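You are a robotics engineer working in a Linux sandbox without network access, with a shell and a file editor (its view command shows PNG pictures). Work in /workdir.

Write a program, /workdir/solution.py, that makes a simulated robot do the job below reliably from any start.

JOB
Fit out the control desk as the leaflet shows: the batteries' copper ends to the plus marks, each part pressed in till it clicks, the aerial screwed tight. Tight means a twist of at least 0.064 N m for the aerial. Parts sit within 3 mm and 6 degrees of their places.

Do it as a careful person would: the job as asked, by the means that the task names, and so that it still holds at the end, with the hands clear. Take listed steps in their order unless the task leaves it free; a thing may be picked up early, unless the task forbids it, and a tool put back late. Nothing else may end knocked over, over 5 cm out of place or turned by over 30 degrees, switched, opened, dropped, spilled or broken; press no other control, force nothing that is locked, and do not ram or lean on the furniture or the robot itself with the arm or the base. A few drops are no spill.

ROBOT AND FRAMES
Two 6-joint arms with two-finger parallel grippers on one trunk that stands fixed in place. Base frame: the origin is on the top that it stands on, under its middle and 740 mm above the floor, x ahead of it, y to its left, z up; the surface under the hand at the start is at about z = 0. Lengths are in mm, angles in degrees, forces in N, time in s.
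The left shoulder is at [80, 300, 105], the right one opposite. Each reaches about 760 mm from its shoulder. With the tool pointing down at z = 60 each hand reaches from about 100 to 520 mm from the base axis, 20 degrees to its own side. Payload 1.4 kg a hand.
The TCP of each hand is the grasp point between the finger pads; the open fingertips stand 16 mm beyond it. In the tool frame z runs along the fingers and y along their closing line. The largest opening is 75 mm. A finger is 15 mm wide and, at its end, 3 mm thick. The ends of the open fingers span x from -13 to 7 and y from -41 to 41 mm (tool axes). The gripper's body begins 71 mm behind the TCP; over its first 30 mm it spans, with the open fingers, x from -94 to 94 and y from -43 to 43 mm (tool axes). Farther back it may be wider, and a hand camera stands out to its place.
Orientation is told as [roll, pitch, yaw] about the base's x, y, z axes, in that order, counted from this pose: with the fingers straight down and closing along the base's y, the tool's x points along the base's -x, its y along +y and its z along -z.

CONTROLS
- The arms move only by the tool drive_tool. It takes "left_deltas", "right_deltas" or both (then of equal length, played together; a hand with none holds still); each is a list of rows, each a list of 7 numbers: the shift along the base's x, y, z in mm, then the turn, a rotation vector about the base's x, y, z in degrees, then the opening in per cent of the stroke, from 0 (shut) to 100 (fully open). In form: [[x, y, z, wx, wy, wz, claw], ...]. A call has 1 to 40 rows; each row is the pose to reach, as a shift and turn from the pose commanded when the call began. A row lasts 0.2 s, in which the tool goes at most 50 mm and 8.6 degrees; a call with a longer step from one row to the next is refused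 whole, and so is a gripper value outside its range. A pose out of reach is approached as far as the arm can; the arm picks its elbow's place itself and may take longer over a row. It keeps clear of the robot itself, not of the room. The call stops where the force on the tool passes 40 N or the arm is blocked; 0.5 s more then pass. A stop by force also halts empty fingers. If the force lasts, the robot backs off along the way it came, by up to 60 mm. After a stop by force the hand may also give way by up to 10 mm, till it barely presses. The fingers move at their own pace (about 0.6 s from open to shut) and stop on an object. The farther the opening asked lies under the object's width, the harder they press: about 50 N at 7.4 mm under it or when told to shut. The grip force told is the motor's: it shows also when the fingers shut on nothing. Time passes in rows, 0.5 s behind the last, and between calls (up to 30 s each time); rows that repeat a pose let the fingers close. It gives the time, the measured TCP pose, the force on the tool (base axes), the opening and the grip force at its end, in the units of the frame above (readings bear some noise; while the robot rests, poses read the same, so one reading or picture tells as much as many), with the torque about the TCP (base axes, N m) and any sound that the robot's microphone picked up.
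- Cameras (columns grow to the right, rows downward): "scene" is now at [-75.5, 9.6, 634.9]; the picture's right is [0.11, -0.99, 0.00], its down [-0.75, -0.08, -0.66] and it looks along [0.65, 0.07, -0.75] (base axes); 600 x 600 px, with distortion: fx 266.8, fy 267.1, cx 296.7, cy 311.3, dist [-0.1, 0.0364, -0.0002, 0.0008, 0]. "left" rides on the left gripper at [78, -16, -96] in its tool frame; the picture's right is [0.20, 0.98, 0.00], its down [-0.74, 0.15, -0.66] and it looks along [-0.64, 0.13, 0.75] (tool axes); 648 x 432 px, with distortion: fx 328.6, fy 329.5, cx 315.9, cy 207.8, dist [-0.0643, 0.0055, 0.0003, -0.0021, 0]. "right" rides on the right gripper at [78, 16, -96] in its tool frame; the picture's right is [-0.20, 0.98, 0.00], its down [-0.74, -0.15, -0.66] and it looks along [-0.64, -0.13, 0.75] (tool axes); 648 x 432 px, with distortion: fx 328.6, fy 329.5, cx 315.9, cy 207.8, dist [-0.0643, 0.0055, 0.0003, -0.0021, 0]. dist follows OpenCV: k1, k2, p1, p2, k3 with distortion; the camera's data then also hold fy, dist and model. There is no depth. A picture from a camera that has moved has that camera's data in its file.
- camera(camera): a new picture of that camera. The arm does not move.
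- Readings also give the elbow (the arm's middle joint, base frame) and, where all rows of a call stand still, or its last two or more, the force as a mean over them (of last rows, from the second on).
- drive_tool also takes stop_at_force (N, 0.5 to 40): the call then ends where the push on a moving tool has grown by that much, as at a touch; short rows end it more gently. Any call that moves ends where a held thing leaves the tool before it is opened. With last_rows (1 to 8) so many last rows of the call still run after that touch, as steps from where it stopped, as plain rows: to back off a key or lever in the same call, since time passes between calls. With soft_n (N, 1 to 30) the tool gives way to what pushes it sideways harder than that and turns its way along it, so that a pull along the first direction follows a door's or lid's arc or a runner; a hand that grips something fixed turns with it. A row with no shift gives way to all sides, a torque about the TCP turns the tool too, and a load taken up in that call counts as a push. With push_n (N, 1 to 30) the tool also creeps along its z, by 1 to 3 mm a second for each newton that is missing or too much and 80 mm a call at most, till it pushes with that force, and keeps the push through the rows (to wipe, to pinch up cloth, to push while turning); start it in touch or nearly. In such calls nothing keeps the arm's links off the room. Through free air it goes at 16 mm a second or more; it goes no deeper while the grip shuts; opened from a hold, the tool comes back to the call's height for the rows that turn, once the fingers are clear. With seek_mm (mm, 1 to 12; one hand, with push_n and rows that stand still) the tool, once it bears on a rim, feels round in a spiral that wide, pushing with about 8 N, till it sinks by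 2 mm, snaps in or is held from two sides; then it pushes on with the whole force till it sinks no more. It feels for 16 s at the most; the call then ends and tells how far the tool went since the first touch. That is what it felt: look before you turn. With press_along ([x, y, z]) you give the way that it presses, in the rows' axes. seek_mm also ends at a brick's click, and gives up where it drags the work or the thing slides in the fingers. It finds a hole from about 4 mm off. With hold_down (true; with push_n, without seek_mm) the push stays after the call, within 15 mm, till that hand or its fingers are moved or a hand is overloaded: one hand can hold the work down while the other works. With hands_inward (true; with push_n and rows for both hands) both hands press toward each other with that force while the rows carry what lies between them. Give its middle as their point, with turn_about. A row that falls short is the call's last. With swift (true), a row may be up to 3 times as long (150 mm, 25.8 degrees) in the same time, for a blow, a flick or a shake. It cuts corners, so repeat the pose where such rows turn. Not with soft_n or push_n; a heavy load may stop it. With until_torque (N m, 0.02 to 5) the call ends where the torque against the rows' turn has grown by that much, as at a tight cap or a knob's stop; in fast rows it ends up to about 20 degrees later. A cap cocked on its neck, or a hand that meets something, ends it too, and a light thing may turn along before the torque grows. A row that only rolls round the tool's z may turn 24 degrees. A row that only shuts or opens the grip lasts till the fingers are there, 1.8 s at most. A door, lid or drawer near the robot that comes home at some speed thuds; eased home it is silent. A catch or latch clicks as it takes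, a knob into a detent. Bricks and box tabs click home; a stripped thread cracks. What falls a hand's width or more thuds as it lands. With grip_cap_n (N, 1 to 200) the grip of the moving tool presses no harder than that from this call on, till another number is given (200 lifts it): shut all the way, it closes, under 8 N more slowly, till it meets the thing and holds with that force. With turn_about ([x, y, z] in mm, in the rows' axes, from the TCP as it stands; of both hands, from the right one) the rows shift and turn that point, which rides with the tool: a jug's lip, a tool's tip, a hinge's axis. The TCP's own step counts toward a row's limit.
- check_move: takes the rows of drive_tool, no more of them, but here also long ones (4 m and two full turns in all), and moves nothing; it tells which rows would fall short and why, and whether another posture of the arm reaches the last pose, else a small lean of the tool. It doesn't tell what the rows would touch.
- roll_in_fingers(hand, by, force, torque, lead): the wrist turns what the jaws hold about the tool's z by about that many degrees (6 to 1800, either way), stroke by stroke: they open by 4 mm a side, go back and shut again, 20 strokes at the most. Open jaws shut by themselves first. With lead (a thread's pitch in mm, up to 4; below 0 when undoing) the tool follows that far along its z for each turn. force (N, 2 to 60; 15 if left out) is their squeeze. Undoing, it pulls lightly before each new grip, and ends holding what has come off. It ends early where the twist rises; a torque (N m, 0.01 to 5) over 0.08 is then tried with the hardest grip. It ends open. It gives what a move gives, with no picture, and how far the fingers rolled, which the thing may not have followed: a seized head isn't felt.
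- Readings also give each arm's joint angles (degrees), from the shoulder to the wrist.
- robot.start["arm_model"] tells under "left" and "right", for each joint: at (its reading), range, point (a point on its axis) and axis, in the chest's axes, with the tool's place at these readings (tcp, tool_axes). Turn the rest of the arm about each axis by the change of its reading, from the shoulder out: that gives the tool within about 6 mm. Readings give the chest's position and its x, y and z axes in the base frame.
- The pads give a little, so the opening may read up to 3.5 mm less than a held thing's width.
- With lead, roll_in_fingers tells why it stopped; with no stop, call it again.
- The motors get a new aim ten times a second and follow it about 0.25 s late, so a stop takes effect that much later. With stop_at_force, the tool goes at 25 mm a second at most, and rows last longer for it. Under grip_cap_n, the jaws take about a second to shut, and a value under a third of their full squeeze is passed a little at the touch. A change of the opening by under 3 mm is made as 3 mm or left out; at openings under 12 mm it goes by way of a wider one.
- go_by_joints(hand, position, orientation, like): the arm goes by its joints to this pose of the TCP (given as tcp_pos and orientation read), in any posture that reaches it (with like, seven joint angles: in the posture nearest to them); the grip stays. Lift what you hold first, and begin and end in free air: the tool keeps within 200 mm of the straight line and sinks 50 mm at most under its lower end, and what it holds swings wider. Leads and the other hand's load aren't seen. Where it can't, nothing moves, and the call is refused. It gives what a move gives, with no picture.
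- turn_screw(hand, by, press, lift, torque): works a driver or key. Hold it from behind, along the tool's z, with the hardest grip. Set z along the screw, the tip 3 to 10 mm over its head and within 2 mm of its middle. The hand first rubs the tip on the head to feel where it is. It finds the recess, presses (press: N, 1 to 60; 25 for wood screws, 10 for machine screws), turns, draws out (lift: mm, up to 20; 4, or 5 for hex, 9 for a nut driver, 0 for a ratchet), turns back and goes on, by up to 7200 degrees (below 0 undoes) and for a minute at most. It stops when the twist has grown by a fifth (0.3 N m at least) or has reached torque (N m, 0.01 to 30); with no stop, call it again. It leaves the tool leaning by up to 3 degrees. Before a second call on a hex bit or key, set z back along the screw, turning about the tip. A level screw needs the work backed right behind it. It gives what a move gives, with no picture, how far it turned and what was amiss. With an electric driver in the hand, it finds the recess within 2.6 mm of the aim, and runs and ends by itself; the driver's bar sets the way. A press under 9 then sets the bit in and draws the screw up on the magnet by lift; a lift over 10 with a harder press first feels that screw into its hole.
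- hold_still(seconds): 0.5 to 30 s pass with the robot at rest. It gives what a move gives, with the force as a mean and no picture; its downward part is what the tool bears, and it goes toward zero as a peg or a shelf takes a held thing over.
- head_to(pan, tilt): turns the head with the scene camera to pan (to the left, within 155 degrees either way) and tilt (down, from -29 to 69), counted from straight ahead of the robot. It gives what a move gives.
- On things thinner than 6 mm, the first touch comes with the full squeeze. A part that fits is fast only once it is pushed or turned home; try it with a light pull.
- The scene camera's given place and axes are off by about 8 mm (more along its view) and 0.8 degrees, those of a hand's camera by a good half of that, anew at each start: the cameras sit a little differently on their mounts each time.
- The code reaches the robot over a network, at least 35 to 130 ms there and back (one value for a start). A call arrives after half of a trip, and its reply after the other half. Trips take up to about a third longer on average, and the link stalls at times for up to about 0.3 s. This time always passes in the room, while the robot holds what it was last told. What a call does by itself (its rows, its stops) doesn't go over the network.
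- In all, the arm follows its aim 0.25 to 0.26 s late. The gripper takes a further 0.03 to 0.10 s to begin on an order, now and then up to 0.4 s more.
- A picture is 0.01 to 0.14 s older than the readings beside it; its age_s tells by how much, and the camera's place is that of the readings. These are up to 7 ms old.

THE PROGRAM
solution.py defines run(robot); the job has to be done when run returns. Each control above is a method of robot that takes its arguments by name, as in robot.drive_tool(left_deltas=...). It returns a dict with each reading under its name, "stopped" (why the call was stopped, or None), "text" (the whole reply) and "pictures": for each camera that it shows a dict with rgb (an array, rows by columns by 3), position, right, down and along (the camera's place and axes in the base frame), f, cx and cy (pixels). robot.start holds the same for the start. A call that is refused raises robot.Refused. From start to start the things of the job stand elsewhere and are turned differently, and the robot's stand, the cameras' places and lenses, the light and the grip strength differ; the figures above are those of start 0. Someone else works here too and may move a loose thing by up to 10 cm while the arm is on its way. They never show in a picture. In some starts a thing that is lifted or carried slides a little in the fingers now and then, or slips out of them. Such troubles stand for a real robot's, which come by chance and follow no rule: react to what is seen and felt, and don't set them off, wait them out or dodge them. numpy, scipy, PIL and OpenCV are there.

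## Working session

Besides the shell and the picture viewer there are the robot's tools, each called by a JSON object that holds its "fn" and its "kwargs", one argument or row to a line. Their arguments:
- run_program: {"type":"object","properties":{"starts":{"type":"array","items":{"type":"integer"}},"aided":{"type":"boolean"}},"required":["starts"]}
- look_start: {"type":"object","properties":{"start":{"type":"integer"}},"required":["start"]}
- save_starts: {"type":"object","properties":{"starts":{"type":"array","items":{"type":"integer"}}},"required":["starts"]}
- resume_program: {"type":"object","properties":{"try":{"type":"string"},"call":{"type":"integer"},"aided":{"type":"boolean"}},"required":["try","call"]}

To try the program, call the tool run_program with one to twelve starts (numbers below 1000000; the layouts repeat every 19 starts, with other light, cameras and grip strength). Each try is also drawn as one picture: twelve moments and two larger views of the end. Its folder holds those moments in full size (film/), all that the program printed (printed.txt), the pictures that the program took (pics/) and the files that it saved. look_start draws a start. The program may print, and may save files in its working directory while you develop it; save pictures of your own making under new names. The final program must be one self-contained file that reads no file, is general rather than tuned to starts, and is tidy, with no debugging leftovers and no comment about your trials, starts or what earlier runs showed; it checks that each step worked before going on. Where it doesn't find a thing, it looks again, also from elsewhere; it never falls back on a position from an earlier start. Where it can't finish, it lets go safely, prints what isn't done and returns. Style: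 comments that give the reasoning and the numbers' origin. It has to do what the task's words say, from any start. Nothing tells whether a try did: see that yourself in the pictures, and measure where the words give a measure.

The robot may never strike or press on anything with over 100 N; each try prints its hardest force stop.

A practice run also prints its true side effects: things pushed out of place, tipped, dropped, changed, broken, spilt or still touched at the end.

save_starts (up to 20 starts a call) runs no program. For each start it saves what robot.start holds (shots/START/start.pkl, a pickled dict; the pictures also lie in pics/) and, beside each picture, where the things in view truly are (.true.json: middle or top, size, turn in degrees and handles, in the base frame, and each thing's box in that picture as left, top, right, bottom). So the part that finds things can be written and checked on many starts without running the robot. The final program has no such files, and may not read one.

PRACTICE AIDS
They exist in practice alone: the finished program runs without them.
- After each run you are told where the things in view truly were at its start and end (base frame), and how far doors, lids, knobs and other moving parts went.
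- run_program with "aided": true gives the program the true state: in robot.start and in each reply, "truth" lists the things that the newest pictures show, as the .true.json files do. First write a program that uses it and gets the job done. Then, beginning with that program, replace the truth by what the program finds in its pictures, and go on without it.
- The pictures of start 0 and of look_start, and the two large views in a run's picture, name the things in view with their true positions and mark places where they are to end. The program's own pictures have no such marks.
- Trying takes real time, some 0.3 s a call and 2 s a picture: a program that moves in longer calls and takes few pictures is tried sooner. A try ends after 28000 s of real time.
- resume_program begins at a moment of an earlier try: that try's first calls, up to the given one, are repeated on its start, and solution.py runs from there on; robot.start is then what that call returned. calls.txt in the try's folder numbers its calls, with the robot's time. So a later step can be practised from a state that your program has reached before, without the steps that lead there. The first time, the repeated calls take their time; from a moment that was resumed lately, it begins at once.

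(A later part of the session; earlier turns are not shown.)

```bash
cd /workdir && ls && ls src dev && wc -l src/*.py && cat dev/build.py dev/devtools.py
```

```text
dev
pics
runs
shots
solution.py
src
start0
v
dev:
C0.pkl
C1.pkl
ba0.py
ba1.py
base0.py
build.py
data.py
devtools.py
exp1.py
exp2.py
exp3.py
exp4.py
exp5.py
exp6.py
fg.py
fg2.py
flag.py
kc.pkl
kc.py
kc2.py
kin0.py
layouts.py
lib.py
mock.py
mont.py
plan_view.py
probe.pkl
probe2.pkl
shape_aerial.pkl
shape_arming.pkl
shape_battery.pkl
shape_cover.pkl
shape_joystick.pkl
shape_radio.pkl
shape_trim.pkl
shapefit.py
src_v1
t1.py
t10.py
t11.py
t12.py
t13.py
t14.py
t15.py
t16.py
t17.py
t18.py
t19.py
t2.py
t20.py
t3.py
t4.py
t5.py
t6.py
t7.py
t8.py
t9.py

src:
10_geometry.py
20_shapes.py
25_colours.py
30_vision.py
40_hand.py
45_desk.py
46_room.py
47_parts.py
48_finding.py
50_space.py
55_arm.py
60_bench.py
65_planning.py
70_surveying.py
75_handling.py
   159 src/10_geometry.py
   138 src/20_shapes.py
    31 src/25_colours.py
   210 src/30_vision.py
    77 src/40_hand.py
   152 src/45_desk.py
    56 src/46_room.py
   127 src/47_parts.py
   188 src/48_finding.py
    75 src/50_space.py
   172 src/55_arm.py
   162 src/60_bench.py
   183 src/65_planning.py
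   145 src/70_surveying.py
   184 src/75_handling.py
  2059 total
"""build.py [--final] [extra files]: concatenates src/*.py (+ extras) into solution.py; without args writes dev/lib.py only"""
import sys,glob,re
args=sys.argv[1:]
final='--final' in args
src=''.join(open(f).read() for f in sorted(glob.glob('/workdir/src/*.py')))
open('/workdir/dev/lib.py','w').write(src)
if final:
    src=''.join(l for l in src.splitlines(True) if '#DEV' not in l)
    open('/workdir/solution.py','w').write(src)
elif args:
    open('/workdir/solution.py','w').write(src+'\n\n'+open('/workdir/dev/devtools.py').read()+''.join('\n\n'+open(f).read() for f in args if f!='-'))
import pickle as _pickle, time as _time, json as _json
np.set_printoptions(precision=1, suppress=True, linewidth=220)
_LOG = open("dev.txt", "w")
def log(*a):
    print(*[round(float(x), 2) if isinstance(x, (float, np.floating)) else x for x in a], file=_LOG); _LOG.flush()
_KEEP = open("keep.pkl", "wb")
def keep(tag, **k):
    """dumps records; Views are stored without their pixels (pics/ has them, in order)"""
    def slim(v):
        if isinstance(v, View):
            return dict(n=v.picture.get("n"), cam=v.picture.get("cam"), pose=v.pose, balance=v.balance)
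        return v
    _pickle.dump((tag, {a: slim(b) for a, b in k.items()}), _KEEP); _KEEP.flush()
class Spy:
    def __init__(s, robot):
        s.r = robot; s.start = robot.start; s.Refused = robot.Refused; s.n = 0; s.pics = 0; s.truth = list(robot.start.get("truth", [])); s.t = 0
    def __getattr__(s, name):
        def call(**k):
            r = getattr(s.r, name)(**k); s.n += 1
            if "truth" in r: s.truth = r["truth"]
            if name == "camera":
                s.pics += 1; r["pictures"][k["camera"]].update(n=s.pics, cam=k["camera"]); log(f"  #{s.n} pic {s.pics} {k['camera']}"); return r
            h = k.get("hand") or ("left" if "left_deltas" in k else "right" if "right_deltas" in k else s.__dict__.get("h", "left")); s.h = h
            extra = [l for l in r["text"].split("\n") if not l.startswith(("left_", "right_", "time", "chest", "head", "left joints", "right joints")) and l.strip()]
            s.t = r.get("time", s.t)
            log(f"  #{s.n} {name[:5]} {h[0]}", *[f"{len(b)}r {np.round(b[-1], 1)}" if "deltas" in a else f"{a}={b}" for a, b in k.items() if a != "hand"], "t", r.get("time"),
                *[np.array(r[h + "_" + a]) for a in ("tcp_pos", "orientation", "wrist_force", "gripper_width")] if "time" in r else [], *(["!!"] + extra if extra else []))
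            return r
        return call
```

```bash
cd /workdir && for f in src/0*.py src/10*.py src/2*.py; do echo "#### $f"; cat $f; done
```

```text
#### src/0*.py
#### src/10_geometry.py
import itertools
from functools import cached_property

import cv2
import numpy as np
from scipy.spatial import ConvexHull
from scipy.spatial.transform import Rotation

cv2.setNumThreads(1)

# ---------------------------------------------------------------------------
# Poses (4 x 4 matrices, mm and degrees; most helpers take stacks of them)
# ---------------------------------------------------------------------------

UP = np.array([0.0, 0.0, 1.0])


def shift(x=0.0, y=0.0, z=0.0):
    x, y, z = np.broadcast_arrays(x, y, z)
    pose = np.tile(np.eye(4), x.shape + (1, 1))
    pose[..., :3, 3] = np.stack([x, y, z], -1)
    return pose


def _turn(angle, i, j):
    angle = np.radians(np.asarray(angle, float))
    pose = np.tile(np.eye(4), angle.shape + (1, 1))
    pose[..., i, i] = pose[..., j, j] = np.cos(angle)
    pose[..., j, i] = np.sin(angle)
    pose[..., i, j] = -np.sin(angle)
    return pose


def rot_x(angle):
    return _turn(angle, 1, 2)


def rot_y(angle):
    return _turn(angle, 2, 0)


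def rot_z(angle):
    return _turn(angle, 0, 1)


def inverse(pose):
    out = np.zeros_like(pose)
    out[..., :3, :3] = np.swapaxes(pose[..., :3, :3], -1, -2)
    out[..., :3, 3] = -np.einsum("...ij,...j->...i", out[..., :3, :3], pose[..., :3, 3])
    out[..., 3, 3] = 1.0
    return out


def apply(pose, points):
    """Points (n, 3) carried by a pose, or by each pose of a stack."""
    return np.asarray(points, float) @ np.swapaxes(pose[..., :3, :3], -1, -2) + pose[..., None, :3, 3]


def nudged(pose, step):
    """The pose shifted by step[:3] and turned about its own origin by the rotation vector step[3:]."""
    out = pose.copy()
    out[:3, :3] = Rotation.from_rotvec(step[3:], degrees=True).as_matrix() @ pose[:3, :3]
    out[:3, 3] += step[:3]
    return out


def gap(start, end):
    """The step that nudges start onto end."""
    turn = Rotation.from_matrix(end[:3, :3] @ start[:3, :3].T).as_rotvec(degrees=True)
    return np.r_[end[:3, 3] - start[:3, 3], turn]


def apart(a, b):
    """Distance and angle between two poses."""
    step = gap(a, b)
    return norm(step[:3]), norm(step[3:])


def norm(vectors):
    return np.sqrt(np.einsum("...i,...i", vectors, vectors))


def unit(vectors):
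    return vectors / (norm(vectors)[..., None] + 1e-12)


def heading(vector):
    return np.degrees(np.arctan2(vector[1], vector[0]))


def level(pose, z):
    """The pose set level at this height."""
    return shift(*pose[:2, 3], z) @ rot_z(heading(pose[:2, 0]))


def angle_between(a, b):
    return np.degrees(np.arccos(np.clip(np.sum(unit(a) * unit(b), -1), -1, 1)))


def grid(*axes):
    """All combinations of the given values, one array an axis."""
    return [a.ravel() for a in np.meshgrid(*axes, indexing="ij")]


# ---------------------------------------------------------------------------
# Arm kinematics. The lengths are those of robot.start["arm_model"]. The joints
# are counted alike for both arms: base yaw, shoulder, elbow, wrist pitch, wrist
# yaw, roll, with all but the elbow at zero when the tool points straight ahead.
# ---------------------------------------------------------------------------

SIDE = {"left": 1, "right": -1}
BASE = {hand: np.array([60.0, 300.0 * side, 0.0]) for hand, side in SIDE.items()}
SHOULDER = (20.0, 105.0)
UPPER_ARM = 264.0
FOREARM = (245.0, 60.0)
WRIST = 74.0
TOOL_OFFSET = (44.0, 0.0, 166.3)  # the TCP lies 44 mm beside the roll axis
JOINT_MIN = np.array([-148.0, -88.0, 2.0, -88.0, -88.0, -118.0])
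JOINT_MAX = np.array([148.0, 118.0, 175.0, 88.0, 88.0, 118.0])
TOOL_DOWN = rot_y(180)  # the tool's axes at orientation [0, 0, 0]


def link_frames(hand, q):
    """Frames at the shoulder, the elbow, the two wrist joints and the TCP."""
    q = np.moveaxis(np.asarray(q, float), -1, 0)
    shoulder = shift(*BASE[hand]) @ rot_z(q[0]) @ shift(SHOULDER[0], 0, SHOULDER[1]) @ rot_y(q[1])
    elbow = shoulder @ shift(z=UPPER_ARM) @ rot_y(q[2] - 90)
    pitch = elbow @ shift(FOREARM[0], 0, FOREARM[1]) @ rot_y(q[3])
    yaw = pitch @ shift(WRIST) @ rot_z(q[4])
    return shoulder, elbow, pitch, yaw, yaw @ rot_x(q[5]) @ rot_y(90) @ shift(*TOOL_OFFSET)


def forward(hand, q):
    return link_frames(hand, q)[-1]


def solve(hand, pose):
    """Joint angles (elbow up) for a tool pose; NaN where the arm is too short."""
    wrist = pose[..., :3, 3] - pose[..., :3, :3] @ TOOL_OFFSET - BASE[hand]
    swing = np.degrees(np.arctan2(wrist[..., 1], wrist[..., 0]))
    local = rot_z(-swing) @ pose @ rot_y(-90)
    yaw = np.degrees(np.arcsin(np.clip(local[..., 1, 0], -1, 1)))
    pitch = np.degrees(np.arctan2(-local[..., 2, 0], local[..., 0, 0]))
    rest = rot_z(-yaw) @ rot_y(-pitch) @ local
    roll = np.degrees(np.arctan2(rest[..., 2, 1], rest[..., 1, 1]))
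    out = norm(wrist[..., :2]) - WRIST * np.cos(np.radians(pitch)) - SHOULDER[0]
    high = wrist[..., 2] + WRIST * np.sin(np.radians(pitch)) - SHOULDER[1]
    span = np.hypot(out, high)
    cosine = (UPPER_ARM**2 + span**2 - np.hypot(*FOREARM) ** 2) / (2 * UPPER_ARM * span)
    lean = np.pi / 2 - np.arctan2(high, out) - np.arccos(np.where(abs(cosine) <= 1, cosine, np.nan))
    slope = np.degrees(np.arctan2(FOREARM[1], FOREARM[0])
                       - np.arctan2(high - UPPER_ARM * np.cos(lean), out - UPPER_ARM * np.sin(lean)))
    lean = np.degrees(lean)
    return np.stack([swing, lean, slope - lean + 90, pitch - slope, yaw, roll], -1)


def joint_room(q):
    """Degrees left to the nearest joint stop; negative where the pose can't be reached."""
    return np.nan_to_num(np.minimum(q - JOINT_MIN, JOINT_MAX - q).min(-1), nan=-99.0)
#### src/20_shapes.py


# ---------------------------------------------------------------------------
# Shapes: everything that is looked for is a union of convex, one-coloured solids
# ---------------------------------------------------------------------------


class Solid:
    """The convex hull of some corners, with points sampled along its edges."""

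    def __init__(self, corners, colour, spacing=2.0):
        self.corners, self.colour = np.array(corners, float), colour
        hull = ConvexHull(self.corners)
        self.planes = np.unique(hull.equations.round(5), axis=0)
        samples = []
        for face, neighbours in enumerate(hull.neighbors):
            for opposite, other in enumerate(neighbours):
                normals = hull.equations[[face, other], :3]
                if other > face and normals[0] @ normals[1] < 0.9999:
                    a, b = self.corners[np.delete(hull.simplices[face], opposite)]
                    count = max(1, round(norm(b - a) / spacing))
                    samples += [(a + (b - a) * (k + 0.5) / count, unit(b - a), *normals) for k in range(count)]
        self.samples = np.array(samples)  # point, direction, the two faces' normals

    def crossing(self, origins, directions, skin):
        """Where each ray enters and leaves the solid, grown by skin (enters > leaves: a miss)."""
        height = origins @ self.planes[:, :3].T + self.planes[:, 3] - skin
        rate = directions @ self.planes[:, :3].T
        at = -height / np.where(abs(rate) < 1e-9, 1e-9, rate)
        inward = rate <= -1e-9
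        return np.where(inward, at, -np.inf).max(1), np.where(inward, np.inf, at).min(1)


def block(x, y, z, colour):
    return Solid(list(itertools.product(x, y, z)), colour)


def lathed(profile, colour, centre=(0.0, 0.0), sides=24):
    """A convex solid turned about a vertical axis from (height, radius) pairs."""
    angles = np.arange(sides) * 2 * np.pi / sides
    return Solid([(centre[0] + r * np.cos(a), centre[1] + r * np.sin(a), z) for z, r in profile for a in angles], colour)


def hidden_by(solids, pose, points, eye, skin):
    """Which points the solids hide from the eye."""
    back = inverse(pose)
    points, eye = apply(back, points), apply(back, [eye])
    hidden = np.zeros(len(points), bool)
    for solid in solids:
        enters, leaves = solid.crossing(points, eye - points, skin)
        hidden |= (enters < leaves) & (leaves > 0) & (enters < 1)
    return hidden


class Edges:
    """Edge points of a model, in its own frame, as seen from one place.

    outward points from the side that has the named colour to the side that hasn't.
    """

    def __init__(self, points, along, outward, colours):
        self.points, self.along, self.outward = points, along, outward
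        self.colours = np.broadcast_to(colours, len(points))

    def __getitem__(self, chosen):
        return Edges(self.points[chosen], self.along[chosen], self.outward[chosen], self.colours[chosen])

    @staticmethod
    def joined(parts):
        return Edges(*[np.concatenate([getattr(p, name) for p in parts])
                       for name in ("points", "along", "outward", "colours")])

    @staticmethod
    def line(a, b, outward, colour, spacing, margin=0.0):
        a, b = np.array(a, float), np.array(b, float)
        a, b = a + unit(b - a) * margin, b - unit(b - a) * margin
        count = max(1, round(norm(b - a) / spacing))
        points = a + np.outer((np.arange(count) + 0.5) / count, b - a)
        return Edges(points, np.tile(unit(b - a), (count, 1)), np.tile(np.array(outward, float), (count, 1)), colour)

    @staticmethod
    def rectangle(centre, half, colour, spacing, margin=1.5):
        corners = np.array(centre) + np.array([[-1, -1, 0], [1, -1, 0], [1, 1, 0], [-1, 1, 0]]) * [*half, 0]
        return Edges.joined([Edges.line(a, b, np.cross(unit(b - a), UP), colour, spacing, margin)
                             for a, b in zip(corners, np.roll(corners, -1, 0))])

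    @staticmethod
    def circle(centre, radius, colour, count):
        outward = rot_z(np.arange(count) * 360 / count)[:, :3, 0]
        return Edges(np.array(centre) + radius * outward, np.cross(UP, outward), outward, colour)


def chamfered(x, y, z, foot, head, colour):
    """A block whose lower and upper edges are cut back by foot and head."""
    levels = ((z[0], foot), (z[0] + foot, 0), (z[1] - head, 0), (z[1], head))
    return Solid([(a, b, height) for height, cut in levels for a in (x[0] + cut, x[1] - cut) for b in (y[0] + cut, y[1] - cut)], colour)


class Shape:
    """Solids that move as one. With creases, the sharp edges inside its outline count too."""

    def __init__(self, solids, creases=False):
        self.solids, self.creases = solids, creases
        self.corners = np.concatenate([solid.corners for solid in solids])

    def edges(self, eye):
        found = []
        for solid in self.solids:
            points, along, first, second = np.swapaxes(solid.samples, 0, 1)
            facing = [np.sum(normals * (eye - points), 1) > 0 for normals in (first, second)]
            rim = facing[0] != facing[1]
            crease = facing[0] & facing[1] & (np.sum(first * second, 1) < 0.5) & self.creases
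            edges = Edges(points, along, first + second, np.where(rim, solid.colour, "any"))[rim | crease]
            for other in self.solids:
                if other is not solid:
                    # An edge doesn't show behind another solid, nor (unless shaded) before one of its own colour.
                    enters, leaves = other.crossing(edges.points, unit(eye - edges.points), -0.05)
                    blends = other.colour == solid.colour
                    if self.creases and blends:
                        edges.colours = np.where(enters < leaves, "any", edges.colours)
                    edges = edges[(enters > leaves) | (leaves < 0.3) & (self.creases or not blends)]
            found.append(edges)
        return Edges.joined(found)


def box(pose, x, y, z):
    """A box from its extents in the frame of the pose: (pose of its middle, half sizes)."""
    low, high = np.array([x, y, z], float).T
    return pose @ shift(*(low + high) / 2), (high - low) / 2


def drum(pose, radius, z):
    """A round box about the z axis of the pose: (pose of its middle, [radius, half height])."""
    return pose @ shift(z=(z[0] + z[1]) / 2), np.array([radius, (z[1] - z[0]) / 2])


def placed(pose, boxes):
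    return [(pose @ where, half) for where, half in boxes]
#### src/25_colours.py


# ---------------------------------------------------------------------------
# Colours, after a white balance on the desk's top. Hue is what glints and shadows
# change least, so most colours are a band of hue and a least saturation.
# ---------------------------------------------------------------------------

COLOURS = {  # middle hue, half width, saturation from which it begins to count, and counts fully
    "copper": (27, 9, 0.42, 0.58), "orange": (20, 10, 0.30, 0.48), "gold": (46, 9, 0.36, 0.48),
    "red": (356, 13, 0.25, 0.45), "green": (135, 35, 0.18, 0.35), "blue": (222, 18, 0.36, 0.50),
    "mat": (213, 25, 0.10, 0.18)}


def neutralising(pixels):
    """The gains that make these pixels' middle colour grey."""
    logs = np.log(pixels.reshape(-1, 3) + 4.0)
    return np.exp(np.median(logs[:, 1:2] - logs, 0))


def likeness(rgb, colour):
    """0..1: how much white-balanced pixels look like one of the things' colours."""
    hsv = cv2.cvtColor(np.ascontiguousarray(rgb, np.float32).reshape(1, -1, 3), cv2.COLOR_RGB2HSV)
    hue, saturation, value = np.moveaxis(hsv.reshape(rgb.shape), -1, 0)
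    if colour == "dark":
        return ramp(value, 0.52, 0.30) * ramp(saturation, 0.50, 0.30)
    if colour == "pale":
        return ramp(saturation, 0.24, 0.14) * ramp(value, 0.45, 0.6)
    if colour == "slate":  # the cover: the mat's hue at about half its saturation, or a glint
        return ramp(saturation, 0.28, 0.20) * ramp(rgb[..., 2] - rgb[..., 0], -0.03, 0.03) * ramp(value, 0.25, 0.40)
    middle, half, faint, full = COLOURS[colour]
    return ramp(abs((hue - middle + 180) % 360 - 180), half + 5, half - 2) * ramp(saturation, faint, full) * ramp(value, 0.06, 0.14)cat: 'src/0*.py': No such file or directory
```

```bash
cd /workdir && for f in src/30*.py src/40*.py src/45*.py; do echo "#### $f"; cat $f; done
```

```text
#### src/30_vision.py


# ---------------------------------------------------------------------------
# Pictures, and fitting a model's edges to them
# ---------------------------------------------------------------------------


class View:
    """One picture with its lens, the camera's best known pose and what is known to block it."""

    def __init__(self, picture, pose=None, balance=(1.0, 1.0, 1.0)):
        self.picture = picture
        self.told = np.eye(4)
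        self.told[:3] = np.array([picture[k] for k in ("right", "down", "along", "position")]).T
        self.told[:3, :3] = Rotation.from_matrix(self.told[:3, :3]).as_matrix()
        self.pose = self.told if pose is None else pose
        self.balance = np.array(balance, np.float32)
        self.size = np.array(picture["rgb"].shape[1::-1])
        self.focal = np.array([picture["f"], picture.get("fy", picture["f"])])
        self.centre = np.array([picture["cx"], picture["cy"]])
        self.distortion = np.array(picture.get("dist", np.zeros(5)), float)
        self.blocked = np.zeros(self.size[::-1], np.uint8)  # pixels covered by the hand
        self.blockers = []  # (solids, pose) of other things in the way
        self.likenesses = {}

    @property
    def eye(self):
        return self.pose[:3, 3]

    @cached_property
    def rgb(self):
        """White-balanced, slightly smoothed against grain, and scaled so that the picture's light parts are 1."""
        rgb = cv2.GaussianBlur(self.picture["rgb"].astype(np.float32), (0, 0), 0.7) * self.balance
        return rgb / np.float32(np.percentile(rgb[::8, ::8].max(2), 80))

    def like(self, colour):
        if colour not in self.likenesses:
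            self.likenesses[colour] = likeness(self.rgb, colour)
        return self.likenesses[colour]

    def project(self, points):
        local = (points - self.eye) @ self.pose[:3, :3]
        depth = np.maximum(local[..., 2], 1.0)
        x, y = local[..., 0] / depth, local[..., 1] / depth
        k1, k2, p1, p2, k3 = self.distortion
        r = np.minimum(x * x + y * y, 3.0)  # the polynomial only holds a little way past the corners
        radial = 1 + r * (k1 + r * (k2 + r * k3))
        return np.stack([x * radial + 2 * p1 * x * y + p2 * (r + 2 * x * x),
                         y * radial + 2 * p2 * x * y + p1 * (r + 2 * y * y)], -1) * self.focal + self.centre

    def rays(self, pixels):
        lens = np.array([[self.focal[0], 0, self.centre[0]], [0, self.focal[1], self.centre[1]], [0, 0, 1]])
        flat = cv2.undistortPoints(np.array(pixels, float).reshape(-1, 1, 2), lens, self.distortion)[:, 0]
        return unit(np.c_[flat, np.ones(len(flat))] @ self.pose[:3, :3].T)

    def on_plane(self, pixels, z):
        """Where the pixels' rays meet the level plane at height z."""
        rays = self.rays(pixels)
        return self.eye + rays * ((z - self.eye[2]) / np.minimum(rays[:, 2], -1e-3))[:, None]

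    def lookup(self, image, pixels):
        """The image's values at the nearest pixels."""
        index = np.clip(pixels + 0.5, 0, self.size - 1).astype(np.intp)
        return image[index[..., 1], index[..., 0]]

    def shows(self, pixels):
        """Which pixels lie in the picture and aren't covered by the hand."""
        return ((pixels > 3) & (pixels < self.size - 4)).all(-1) & (self.lookup(self.blocked, pixels) == 0)

    def sees(self, points):
        """Which points are in the picture with nothing known in the way."""
        shown = self.shows(self.project(points))
        for solids, where in self.blockers:
            shown[shown] = ~hidden_by(solids, where, points[shown], self.eye, 0.0)
        return shown

    def cover(self, solids, pose, margin):
        """Marks the solids' outline, grown by margin pixels, as blocked."""
        mask = np.zeros_like(self.blocked)
        for solid in solids:
            outline = self.project(apply(pose, np.r_[solid.corners, solid.samples[::4, 0]]))
            cv2.fillConvexPoly(mask, cv2.convexHull(np.clip(outline, -2000, 2000).round().astype(np.int32)), 1)
        self.blocked |= cv2.dilate(mask, np.ones((2 * margin + 1,) * 2, np.uint8))

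    def edges_of(self, model, pose):
        """The model's edges that should show here: world points, pixels, outward normals and colours."""
        edges = model.edges(apply(inverse(pose), [self.eye])[0])
        points = apply(pose, edges.points)
        pixels = self.project(points)
        along = self.project(apply(pose, edges.points + 0.1 * edges.along)) - pixels
        outward = self.project(apply(pose, edges.points + 0.1 * edges.outward)) - pixels
        normals = unit(along[:, ::-1] * [1, -1])
        normals *= np.where(np.sum(normals * outward, 1) < 0, -1, 1)[:, None]
        shown = self.sees(points)
        return points[shown], pixels[shown], normals[shown], edges.colours[shown]

    def nearest_edges(self, pixels, normals, colours, reach):
        """Along each normal, the offset in pixels to the likeliest edge within reach, and how clear it is."""
        offsets = np.arange(-reach - 2.0, reach + 2.01, 0.5)
        line = pixels[:, None] + normals[:, None] * offsets[:, None]
        sideways = (normals[:, ::-1] * [1, -1])[:, None]
        profile = sum(cv2.remap(self.rgb, (line + k * sideways).astype(np.float32), None, cv2.INTER_LINEAR,
                                borderMode=cv2.BORDER_REPLICATE) for k in (-1.2, 0, 1.2)) / 3
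        change = norm(profile[:, 5:-3] - profile[:, 3:-5])
        contrast = change / np.sqrt(profile[:, 4:-4].mean(2) + 0.05)
        offsets, rank = offsets[4:-4], np.sqrt(contrast)
        for colour in set(colours):
            chosen = colours == colour
            rank[chosen] *= edge_likeness(profile[chosen, :-8], profile[chosen, 8:], colour)
        peak = (change[:, 1:-1] >= change[:, :-2]) & (change[:, 1:-1] >= change[:, 2:])
        best = 1 + np.argmax(rank[:, 1:-1] * peak * np.exp(-0.7 * (offsets[1:-1] / reach) ** 2), 1)
        row = np.arange(len(best))
        a, b, c = change[row, best - 1], change[row, best], change[row, best + 1]
        found = offsets[best] + np.clip(0.25 * (a - c) / np.minimum(a - 2 * b + c, -1e-6), -0.25, 0.25)
        clear = ramp(rank[row, best], 0.10, 0.20) * peak[row, best - 1]
        return found, clear * self.shows(pixels + normals * found[:, None])


def ramp(value, zero, one):
    return np.clip((value - zero) / (one - zero), 0, 1)


def edge_likeness(inside, outside, colour):
    """How well the colours on the two sides of an edge suit the rim of a thing of this colour."""
    if colour in ("any", "slate"):
        return 1.0
    if colour == "darker":
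        return 0.3 + 0.7 * (outside.sum(-1) > inside.sum(-1))
    if colour == "dark":
        return 0.3 + 0.7 * (outside.max(-1) > inside.max(-1)) * ramp(inside.max(-1), 0.8, 0.45)
    own, other = likeness(inside, colour), likeness(outside, colour)
    return 0.3 + 0.7 * ramp(own - other, 0.0, 0.5)


class Fit:
    """A fitted pose, the share and the number of its edge points that were found, and its certainty."""

    def __init__(self, pose, share=0.0, count=0.0, information=None):
        self.pose, self.share, self.count, self.information = pose, share, count, information
        self.score, self.view = share, None


EDGE_NOISE = 0.8  # px; more than the scatter, as neighbouring edge points err alike


def fit(model, pose, views, spread, reaches=(6, 3, 2), prior=None):
    """Moves the model until its edges lie on the pictures' edges (robust Gauss-Newton).

    spread: how far the pose may stray from the prior (the starting pose if left out), either
    six standard deviations (shift, turn; base axes) or an information matrix.
    """
    prior = pose if prior is None else prior
    trust = np.diag(1.0 / np.square(spread)) if np.ndim(spread) == 1 else spread
    result = Fit(pose)
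    for reach in reaches:
        slopes, misses, weights = [], [], []
        for view in views:
            points, pixels, normals, colours = view.edges_of(model, pose)
            if len(points) == 0:
                continue
            found, clear = view.nearest_edges(pixels, normals, colours, reach)
            slope = np.stack([np.sum((view.project(points + 0.1 * axis) - pixels) * normals, 1) / 0.1
                              for axis in np.eye(3)], 1)
            slopes.append(np.c_[slope, np.radians(np.cross(points - pose[:3, 3], slope))])
            misses.append(found)
            weights.append(clear)
        if not slopes:
            return Fit(pose)
        slopes, misses, clear = np.concatenate(slopes), np.concatenate(misses), np.concatenate(weights)
        step, pull = np.zeros(6), trust @ gap(pose, prior)
        for scale in np.array([1.0, 0.6, 0.4, 0.25, 0.25]) * reach:
            weights = clear / (1 + ((misses - slopes @ step) / scale) ** 2) ** 2 / EDGE_NOISE**2
            information = slopes.T @ (slopes * weights[:, None])
            step = np.linalg.solve(information + trust, slopes.T @ (weights * misses) + pull)
        pose = nudged(pose, step)
        count = np.sum(clear * ramp(abs(misses - slopes @ step), 1.2, 0.6))
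        result = Fit(pose, count / len(clear), count, information)
    return result


def edge_field(view, blur):
    """At each pixel a vector across the edge there, of nearly unit length where the edge is clear."""
    grey = cv2.GaussianBlur(np.sqrt(view.rgb.mean(2)), (0, 0), blur)
    slope = np.dstack([cv2.Sobel(grey, -1, 1, 0), cv2.Sobel(grey, -1, 0, 1)])
    return slope / (norm(slope)[..., None] + 0.08 / blur)


def edge_scores(view, field, pixels, normals):
    """For stacks of edge pixels: how strongly the picture has edges there that run the same way."""
    return (np.sum(view.lookup(field, pixels) * normals, -1) ** 2 * view.shows(pixels)).sum(-1)


def match_plan(view, image, frame, extent, template, yaws):
    """Slides a template (weights as a function of x and y) over the image as seen from straight above.

    frame: the level plane that is searched; extent: the ranges of its x and y. Gives the best pose and its score.
    """
    step = 4.0
    x, y = np.meshgrid(*[np.arange(*span, step) for span in extent], indexing="ij")
    points = apply(frame, np.c_[x.ravel(), y.ravel(), np.zeros(x.size)])
    plan = (view.lookup(image, view.project(points)) * view.sees(points)).reshape(x.shape).astype(np.float32)
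    reach = np.arange(-(len(x) // 2), len(x) // 2 + 1) * step
    around = np.c_[(*grid(reach, reach), np.zeros(len(reach) ** 2))]
    found = []
    for yaw in yaws:
        weights = template(apply(rot_z(-yaw), around)[:, :2]).reshape(len(reach), -1).astype(np.float32)
        match = cv2.filter2D(plan, -1, weights / weights.clip(0).sum(), borderType=cv2.BORDER_CONSTANT)
        found.append((match.max(), x.flat[match.argmax()], y.flat[match.argmax()], yaw))
    score, x, y, yaw = max(found)
    return frame @ shift(x, y) @ rot_z(yaw), score
#### src/40_hand.py


# ---------------------------------------------------------------------------
# The hand as its own camera sees it (tool frame; the right hand is the left's mirror image)
# ---------------------------------------------------------------------------

OPEN = 75.0
TIP = 16.0  # the fingertips lie this far beyond the TCP
FRONT = 6.4  # x of the fingers' flat side, which faces the camera

# A finger's outline as (x, distance from its pad, z), triangulated from pictures at several openings.
FINGER_OUTER = [(FRONT, 2.7, TIP), (FRONT, 7.6, -11.9), (FRONT, 23.7, -50.4)]
FINGER_BACK = [(-4.2, 0.0, TIP), (-19.4, 0.0, -1.7), (-68.3, 3.6, -55.0)]


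def nominal_mount(hand):
    """The hand camera's pose in the tool frame, as the robot reports it."""
    side = SIDE[hand]
    mount = shift(78.2, -16.3 * side, -96.5)
    axes = [[0.2029 * side, 0.9792, 0.0], [-0.7386, 0.153 * side, -0.6568], [-0.6428, 0.1331 * side, 0.7544]]
    mount[:3, :3] = Rotation.from_matrix(np.transpose(axes)).as_matrix()
    return mount


def finger_points(points, side, width):
    return (np.array(points, float) + [0, width / 2, 0]) * [1, side, 1]


class FingerOutline:
    """The open fingers' outline: it tells how the camera really sits on its mount."""

    def __init__(self, hand, width):
        lines = []
        for side in (-1, 1):
            outer, back = finger_points(FINGER_OUTER, side, width), finger_points(FINGER_BACK, side, width)
            for a, b, outward, part in ((outer[0], outer[1], [0, side, 0], 0.8), (outer[1], outer[2], [0, side, 0], 0.85),
                                        (back[0], back[1], [-1, 0, 1], 0.9), (back[1], back[2], [-1, 0, 1], 0.6)):
                lines.append(Edges.line(a + 0.12 * (b - a), a + part * (b - a), outward, "darker", 2.0))
            tip = finger_points([(FRONT, 0, TIP)], side, width)[0]
            if side == SIDE[hand]:  # only the finger farther from the camera shows its tip's end
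                lines.append(Edges.line(tip, back[0], [0, 0, 1], "darker", 1.2, 2.0))
        self.outline = Edges.joined(lines)

    def edges(self, eye):
        return self.outline


FINGER_SOLIDS = {
    side: [Solid(finger_points(corners, side, 0.0), "dark", 8.0) for corners in (
        [(FRONT, 0, TIP), (FRONT, 0, -12), *FINGER_OUTER[:2], *FINGER_BACK[:2], (-4.2, 2.7, TIP), (-28, 0, -12), (-28, 7.6, -12)],
        [(FRONT, 0, -12), (-28, 0, -12), (-28, 7.6, -12), *FINGER_OUTER[1:], (FRONT, 0, -70), (FRONT, 26, -62),
         (FRONT, 26, -70), (-70, 0, -55), (-70, 24, -55)])]
    for side in (-1, 1)}
HAND_RAIL = [block((-40, 7), (-66, 66), (-72, -59), "dark")]


def cover_hand(view, tool, width):
    for side, solids in FINGER_SOLIDS.items():
        view.cover(solids, tool @ shift(y=side * width / 2), 3)
    view.cover(HAND_RAIL, tool, 3)


def find_mount(hand, pictures):
    """The camera's true pose on the hand, from pictures with open fingers.

    Averaging them blurs the backgrounds away and leaves the fingers sharp.
    """
    view = View(dict(pictures[0], rgb=np.mean([p["rgb"] for p in pictures], 0)), nominal_mount(hand))
    model = FingerOutline(hand, OPEN)
    # Mounts are off by some 4 mm (more along the view) and 0.5 degrees.
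    across, along = np.arange(-12, 12.1, 1.2), np.arange(-18, 18.1, 3.0)
    steps = np.stack(grid(across, across, along), 1) @ view.pose[:3, :3].T
    points, _, normals, _ = view.edges_of(model, np.eye(4))
    scores = edge_scores(view, edge_field(view, 2.0), view.project(points + steps[:, None]), normals)
    fits = [fit(model, shift(*steps[k]), [view], [8, 8, 8, 0.2, 0.2, 0.2], (5, 3, 2, 2)) for k in np.argsort(-scores)[:6]]
    best = max(fits, key=lambda f: f.share)
    return inverse(best.pose) @ view.pose, best.share
#### src/45_desk.py


# ---------------------------------------------------------------------------
# The control desk. Its frame: the middle of its top face, x toward KEY and PITCH,
# y toward the row of sockets. Sizes were measured from hand-camera pictures.
# ---------------------------------------------------------------------------

BOARD_TOP = 9.0
DESK_HEIGHT = 38.0
DESK_TOP = BOARD_TOP + DESK_HEIGHT
DESK_HALF = (117.0, 67.0)
BAY, BAY_HALF, BAY_FLOOR = (0.0, -18.0), (59.0, 39.0), -22.0
COVER_TOP = 2.8
CRADLES = [(x, y) for y in (-1.0, -35.0) for x in (-28.0, 28.0)]
STICK_POCKETS = [(-89.0, -18.0), (89.0, -18.0)]
AERIAL_STUD, RADIO_POCKET, TRIM_SHAFT, KEY_HOLE = (-90.0, 44.0), (-32.0, 44.0), (34.0, 44.0), (88.0, 44.0)
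DESK_BLOCKS = [((-117, -59), (-67, 67), 0), ((59, 117), (-67, 67), 0), ((-59, 59), (-67, -57), 0), ((-59, 59), (21, 67), 0),
               ((-59, 59), (-57, 21), BAY_FLOOR)]  # four round the bay and one under it: x, y, top
DESK_BODY = [block(x, y, (2 - DESK_HEIGHT, top - 0.5), "pale") for x, y, top in DESK_BLOCKS]
DESK_BULK = ([box(np.eye(4), x, y, (-DESK_HEIGHT, top)) for x, y, top in DESK_BLOCKS]
             + [drum(shift(*TRIM_SHAFT), 4, (0, 14)), drum(shift(*AERIAL_STUD), 4, (0, 11))])


class DeskOutline:
    """The desk's rims and printed marks."""

    def __init__(self):
        self.bay_covered = False
        self.top = Edges.joined(
            [Edges.rectangle((*centre, 0), (16, 16), "darker", 3.0) for centre in STICK_POCKETS]
            + [Edges.rectangle((*RADIO_POCKET, 0), (22, 11), "darker", 3.0),
               Edges.circle((*KEY_HOLE, 0), 9.3, "red", 24),
               Edges.rectangle((0, 0, 0), DESK_HALF, "any", 6.0, 7.0)])
        self.bay = Edges.rectangle((*BAY, 0), BAY_HALF, "darker", 4.0)
        self.marks = Edges.joined([Edges.rectangle((*centre, -21.7), (22.9, 5.86), "darker", 4.0) for centre in CRADLES])

    def edges(self, eye):
        if self.bay_covered:
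            return self.top
        points = self.marks.points
        at_rim = points + (eye - points) * (-points[:, 2] / (eye[2] - points[:, 2]))[:, None]
        return Edges.joined([self.top, self.bay, self.marks[(abs(at_rim[:, :2] - BAY) < np.array(BAY_HALF) - 1).all(1)]])


def desk_pose(x, y, yaw):
    return shift(x, y, DESK_TOP) @ rot_z(yaw)


def desk_from_above(view, board):
    """The desk's rough (x, y, yaw) in a wide picture, by its pale top with the bay in it, and a score."""
    def template(local):
        beyond = (abs(local) - DESK_HALF).max(1)
        top = (beyond < 0) & (abs(local - BAY) > BAY_HALF).any(1)
        return np.where(top, 1.0, np.where(beyond < 0, -0.2, -0.7 * (beyond < 16)))

    # The search ends short of the board's far edge, as the leaflet behind it is pale too.
    pose, score = match_plan(view, view.like("pale"), board @ shift(z=DESK_HEIGHT), ((-230, 130), (-310, 310)),
                             template, np.arange(0, 360, 4.0))
    # The outline looks the same turned by half a turn; the rims inside tell the two apart.
    pose = desk_pose(*pose[:2, 3], heading(pose[:2, 0]))
    fits = [fit(DeskOutline(), pose @ rot_z(flip), [view], [10, 10, 0.1, 0.1, 0.1, 4], (3, 2, 1.5)) for flip in (0, 180)]
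    pose = max(fits, key=lambda f: f.count).pose
    return np.array([*pose[:2, 3], heading(pose[:2, 0])]), score


def search_desk(model, view, pose, span, turn):
    """Fits the desk in a hand's picture where it may be off by span mm and turn degrees."""
    points, _, normals, _ = view.edges_of(model, pose)
    points, normals = points[::2] - pose[:3, 3], normals[::2]
    across = np.arange(-span, span + 0.1, 3.0)
    shifts = np.stack(grid(across, across, [-8.0, 0.0, 8.0]), 1)
    field, starts = edge_field(view, 2.5), []
    for yaw in np.arange(-turn, turn + 0.1, 2.5):
        scores = edge_scores(view, field, view.project(apply(rot_z(yaw), points) + pose[:3, 3] + shifts[:, None]), normals)
        starts += [(scores[k], np.r_[shifts[k], 0, 0, yaw]) for k in np.argsort(-scores)[:3]]
    starts.sort(key=lambda s: -s[0])
    return max((fit(model, nudged(pose, step), [view], [10, 10, 10, 4, 4, 4], (10, 7, 4, 3, 2)) for _, step in starts[:6]),
               key=lambda f: f.count)


def desk_balance(view, desk):
    """The gains that make the desk's bare top grey in this camera."""
    pixels = view.project(apply(desk, np.c_[(*grid(np.arange(-110, 111, 10.0), (-62, 26, 62)), np.zeros(69))]))
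    return neutralising(view.lookup(view.picture["rgb"], pixels[view.shows(pixels)]))


def plus_evidence(view, desk):
    """For each cradle, how much more copper-coloured its printed battery is at the +x end than at the other."""
    x, y = grid(np.arange(9.0, 22.0, 1.5), (-4.5, -3, 3, 4.5))  # beside the white signs
    eye, evidence = apply(inverse(desk), [view.eye])[0], []
    for cradle in CRADLES:
        points = np.array([np.c_[end * x, y, np.zeros(len(x))] for end in (1, -1)]) + (*cradle, BAY_FLOOR)
        at_rim = points + (eye - points) * (-BAY_FLOOR / (eye[2] - BAY_FLOOR))
        pixels = view.project(apply(desk, points))
        copper = view.lookup(np.maximum(view.like("copper"), view.like("orange")), pixels)
        copper *= view.shows(pixels) & (abs(at_rim[..., :2] - BAY) < BAY_HALF).all(-1)
        evidence.append(copper[0].mean() - copper[1].mean())
    return np.array(evidence)


class Calibration:
    """A Kalman filter for where the hands truly are, fed by their views of the desk.

    The tool's true pose differs from the read one mainly by a steady offset of each joint,
    plus a small shift of the arm's base. The desk's (x, y, yaw) is estimated along with them.
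    """

    SLOTS = {"left": slice(0, 9), "right": slice(9, 18)}
    DESK = slice(18, 21)

    def __init__(self, desk):
        self.state = np.r_[np.zeros(18), desk]
        # The desk's first pose comes from the scene camera, whose place is only known roughly.
        self.cover = np.diag(np.square([1, 1, 1, 2.5, 2.5, 2.5, 4, 4, 2] * 2 + [15, 15, 2]))

    @property
    def desk(self):
        return desk_pose(*self.state[self.DESK])

    def move_desk(self, pose):
        self.state[self.DESK] = *pose[:2, 3], heading(pose[:2, 0])

    def tool(self, hand, q, state=None):
        """The true tool pose at the read joint angles q."""
        own = (self.state if state is None else state)[self.SLOTS[hand]]
        return shift(*own[6:]) @ forward(hand, q + own[:6])

    def joints(self, hand, tool):
        """The joint angles that are read when the tool truly is at this pose."""
        own = self.state[self.SLOTS[hand]]
        return solve(hand, shift(*-own[6:]) @ tool) - own[:6]

    def learn(self, hand, q, seen):
        """Takes in the desk as fitted in a picture that was placed by the present calibration."""
        tool = self.tool(hand, q)

        def miss(state):
            return gap(tool @ inverse(self.tool(hand, q, state)) @ desk_pose(*state[self.DESK]), seen.pose)

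        # Steady offsets explain the readings to about 0.6 mm and 0.15 degrees.
        noise = np.linalg.inv(seen.information + 1e-3 * np.eye(6)) + np.diag(np.square([0.7] * 3 + [0.17] * 3))
        state = self.state
        for _ in range(2):
            now = miss(state)
            slope = np.stack([(now - miss(state + 0.01 * e)) / 0.01 for e in np.eye(21)], 1)
            expected = slope @ self.cover @ slope.T + noise
            innovation = now + slope @ (state - self.state)
            gain = self.cover @ slope.T @ np.linalg.inv(expected)
            state = self.state + gain @ innovation
        surprise = innovation @ np.linalg.solve(expected, innovation)
        self.state, self.cover = state, self.cover - gain @ slope @ self.cover
        return surprise
```

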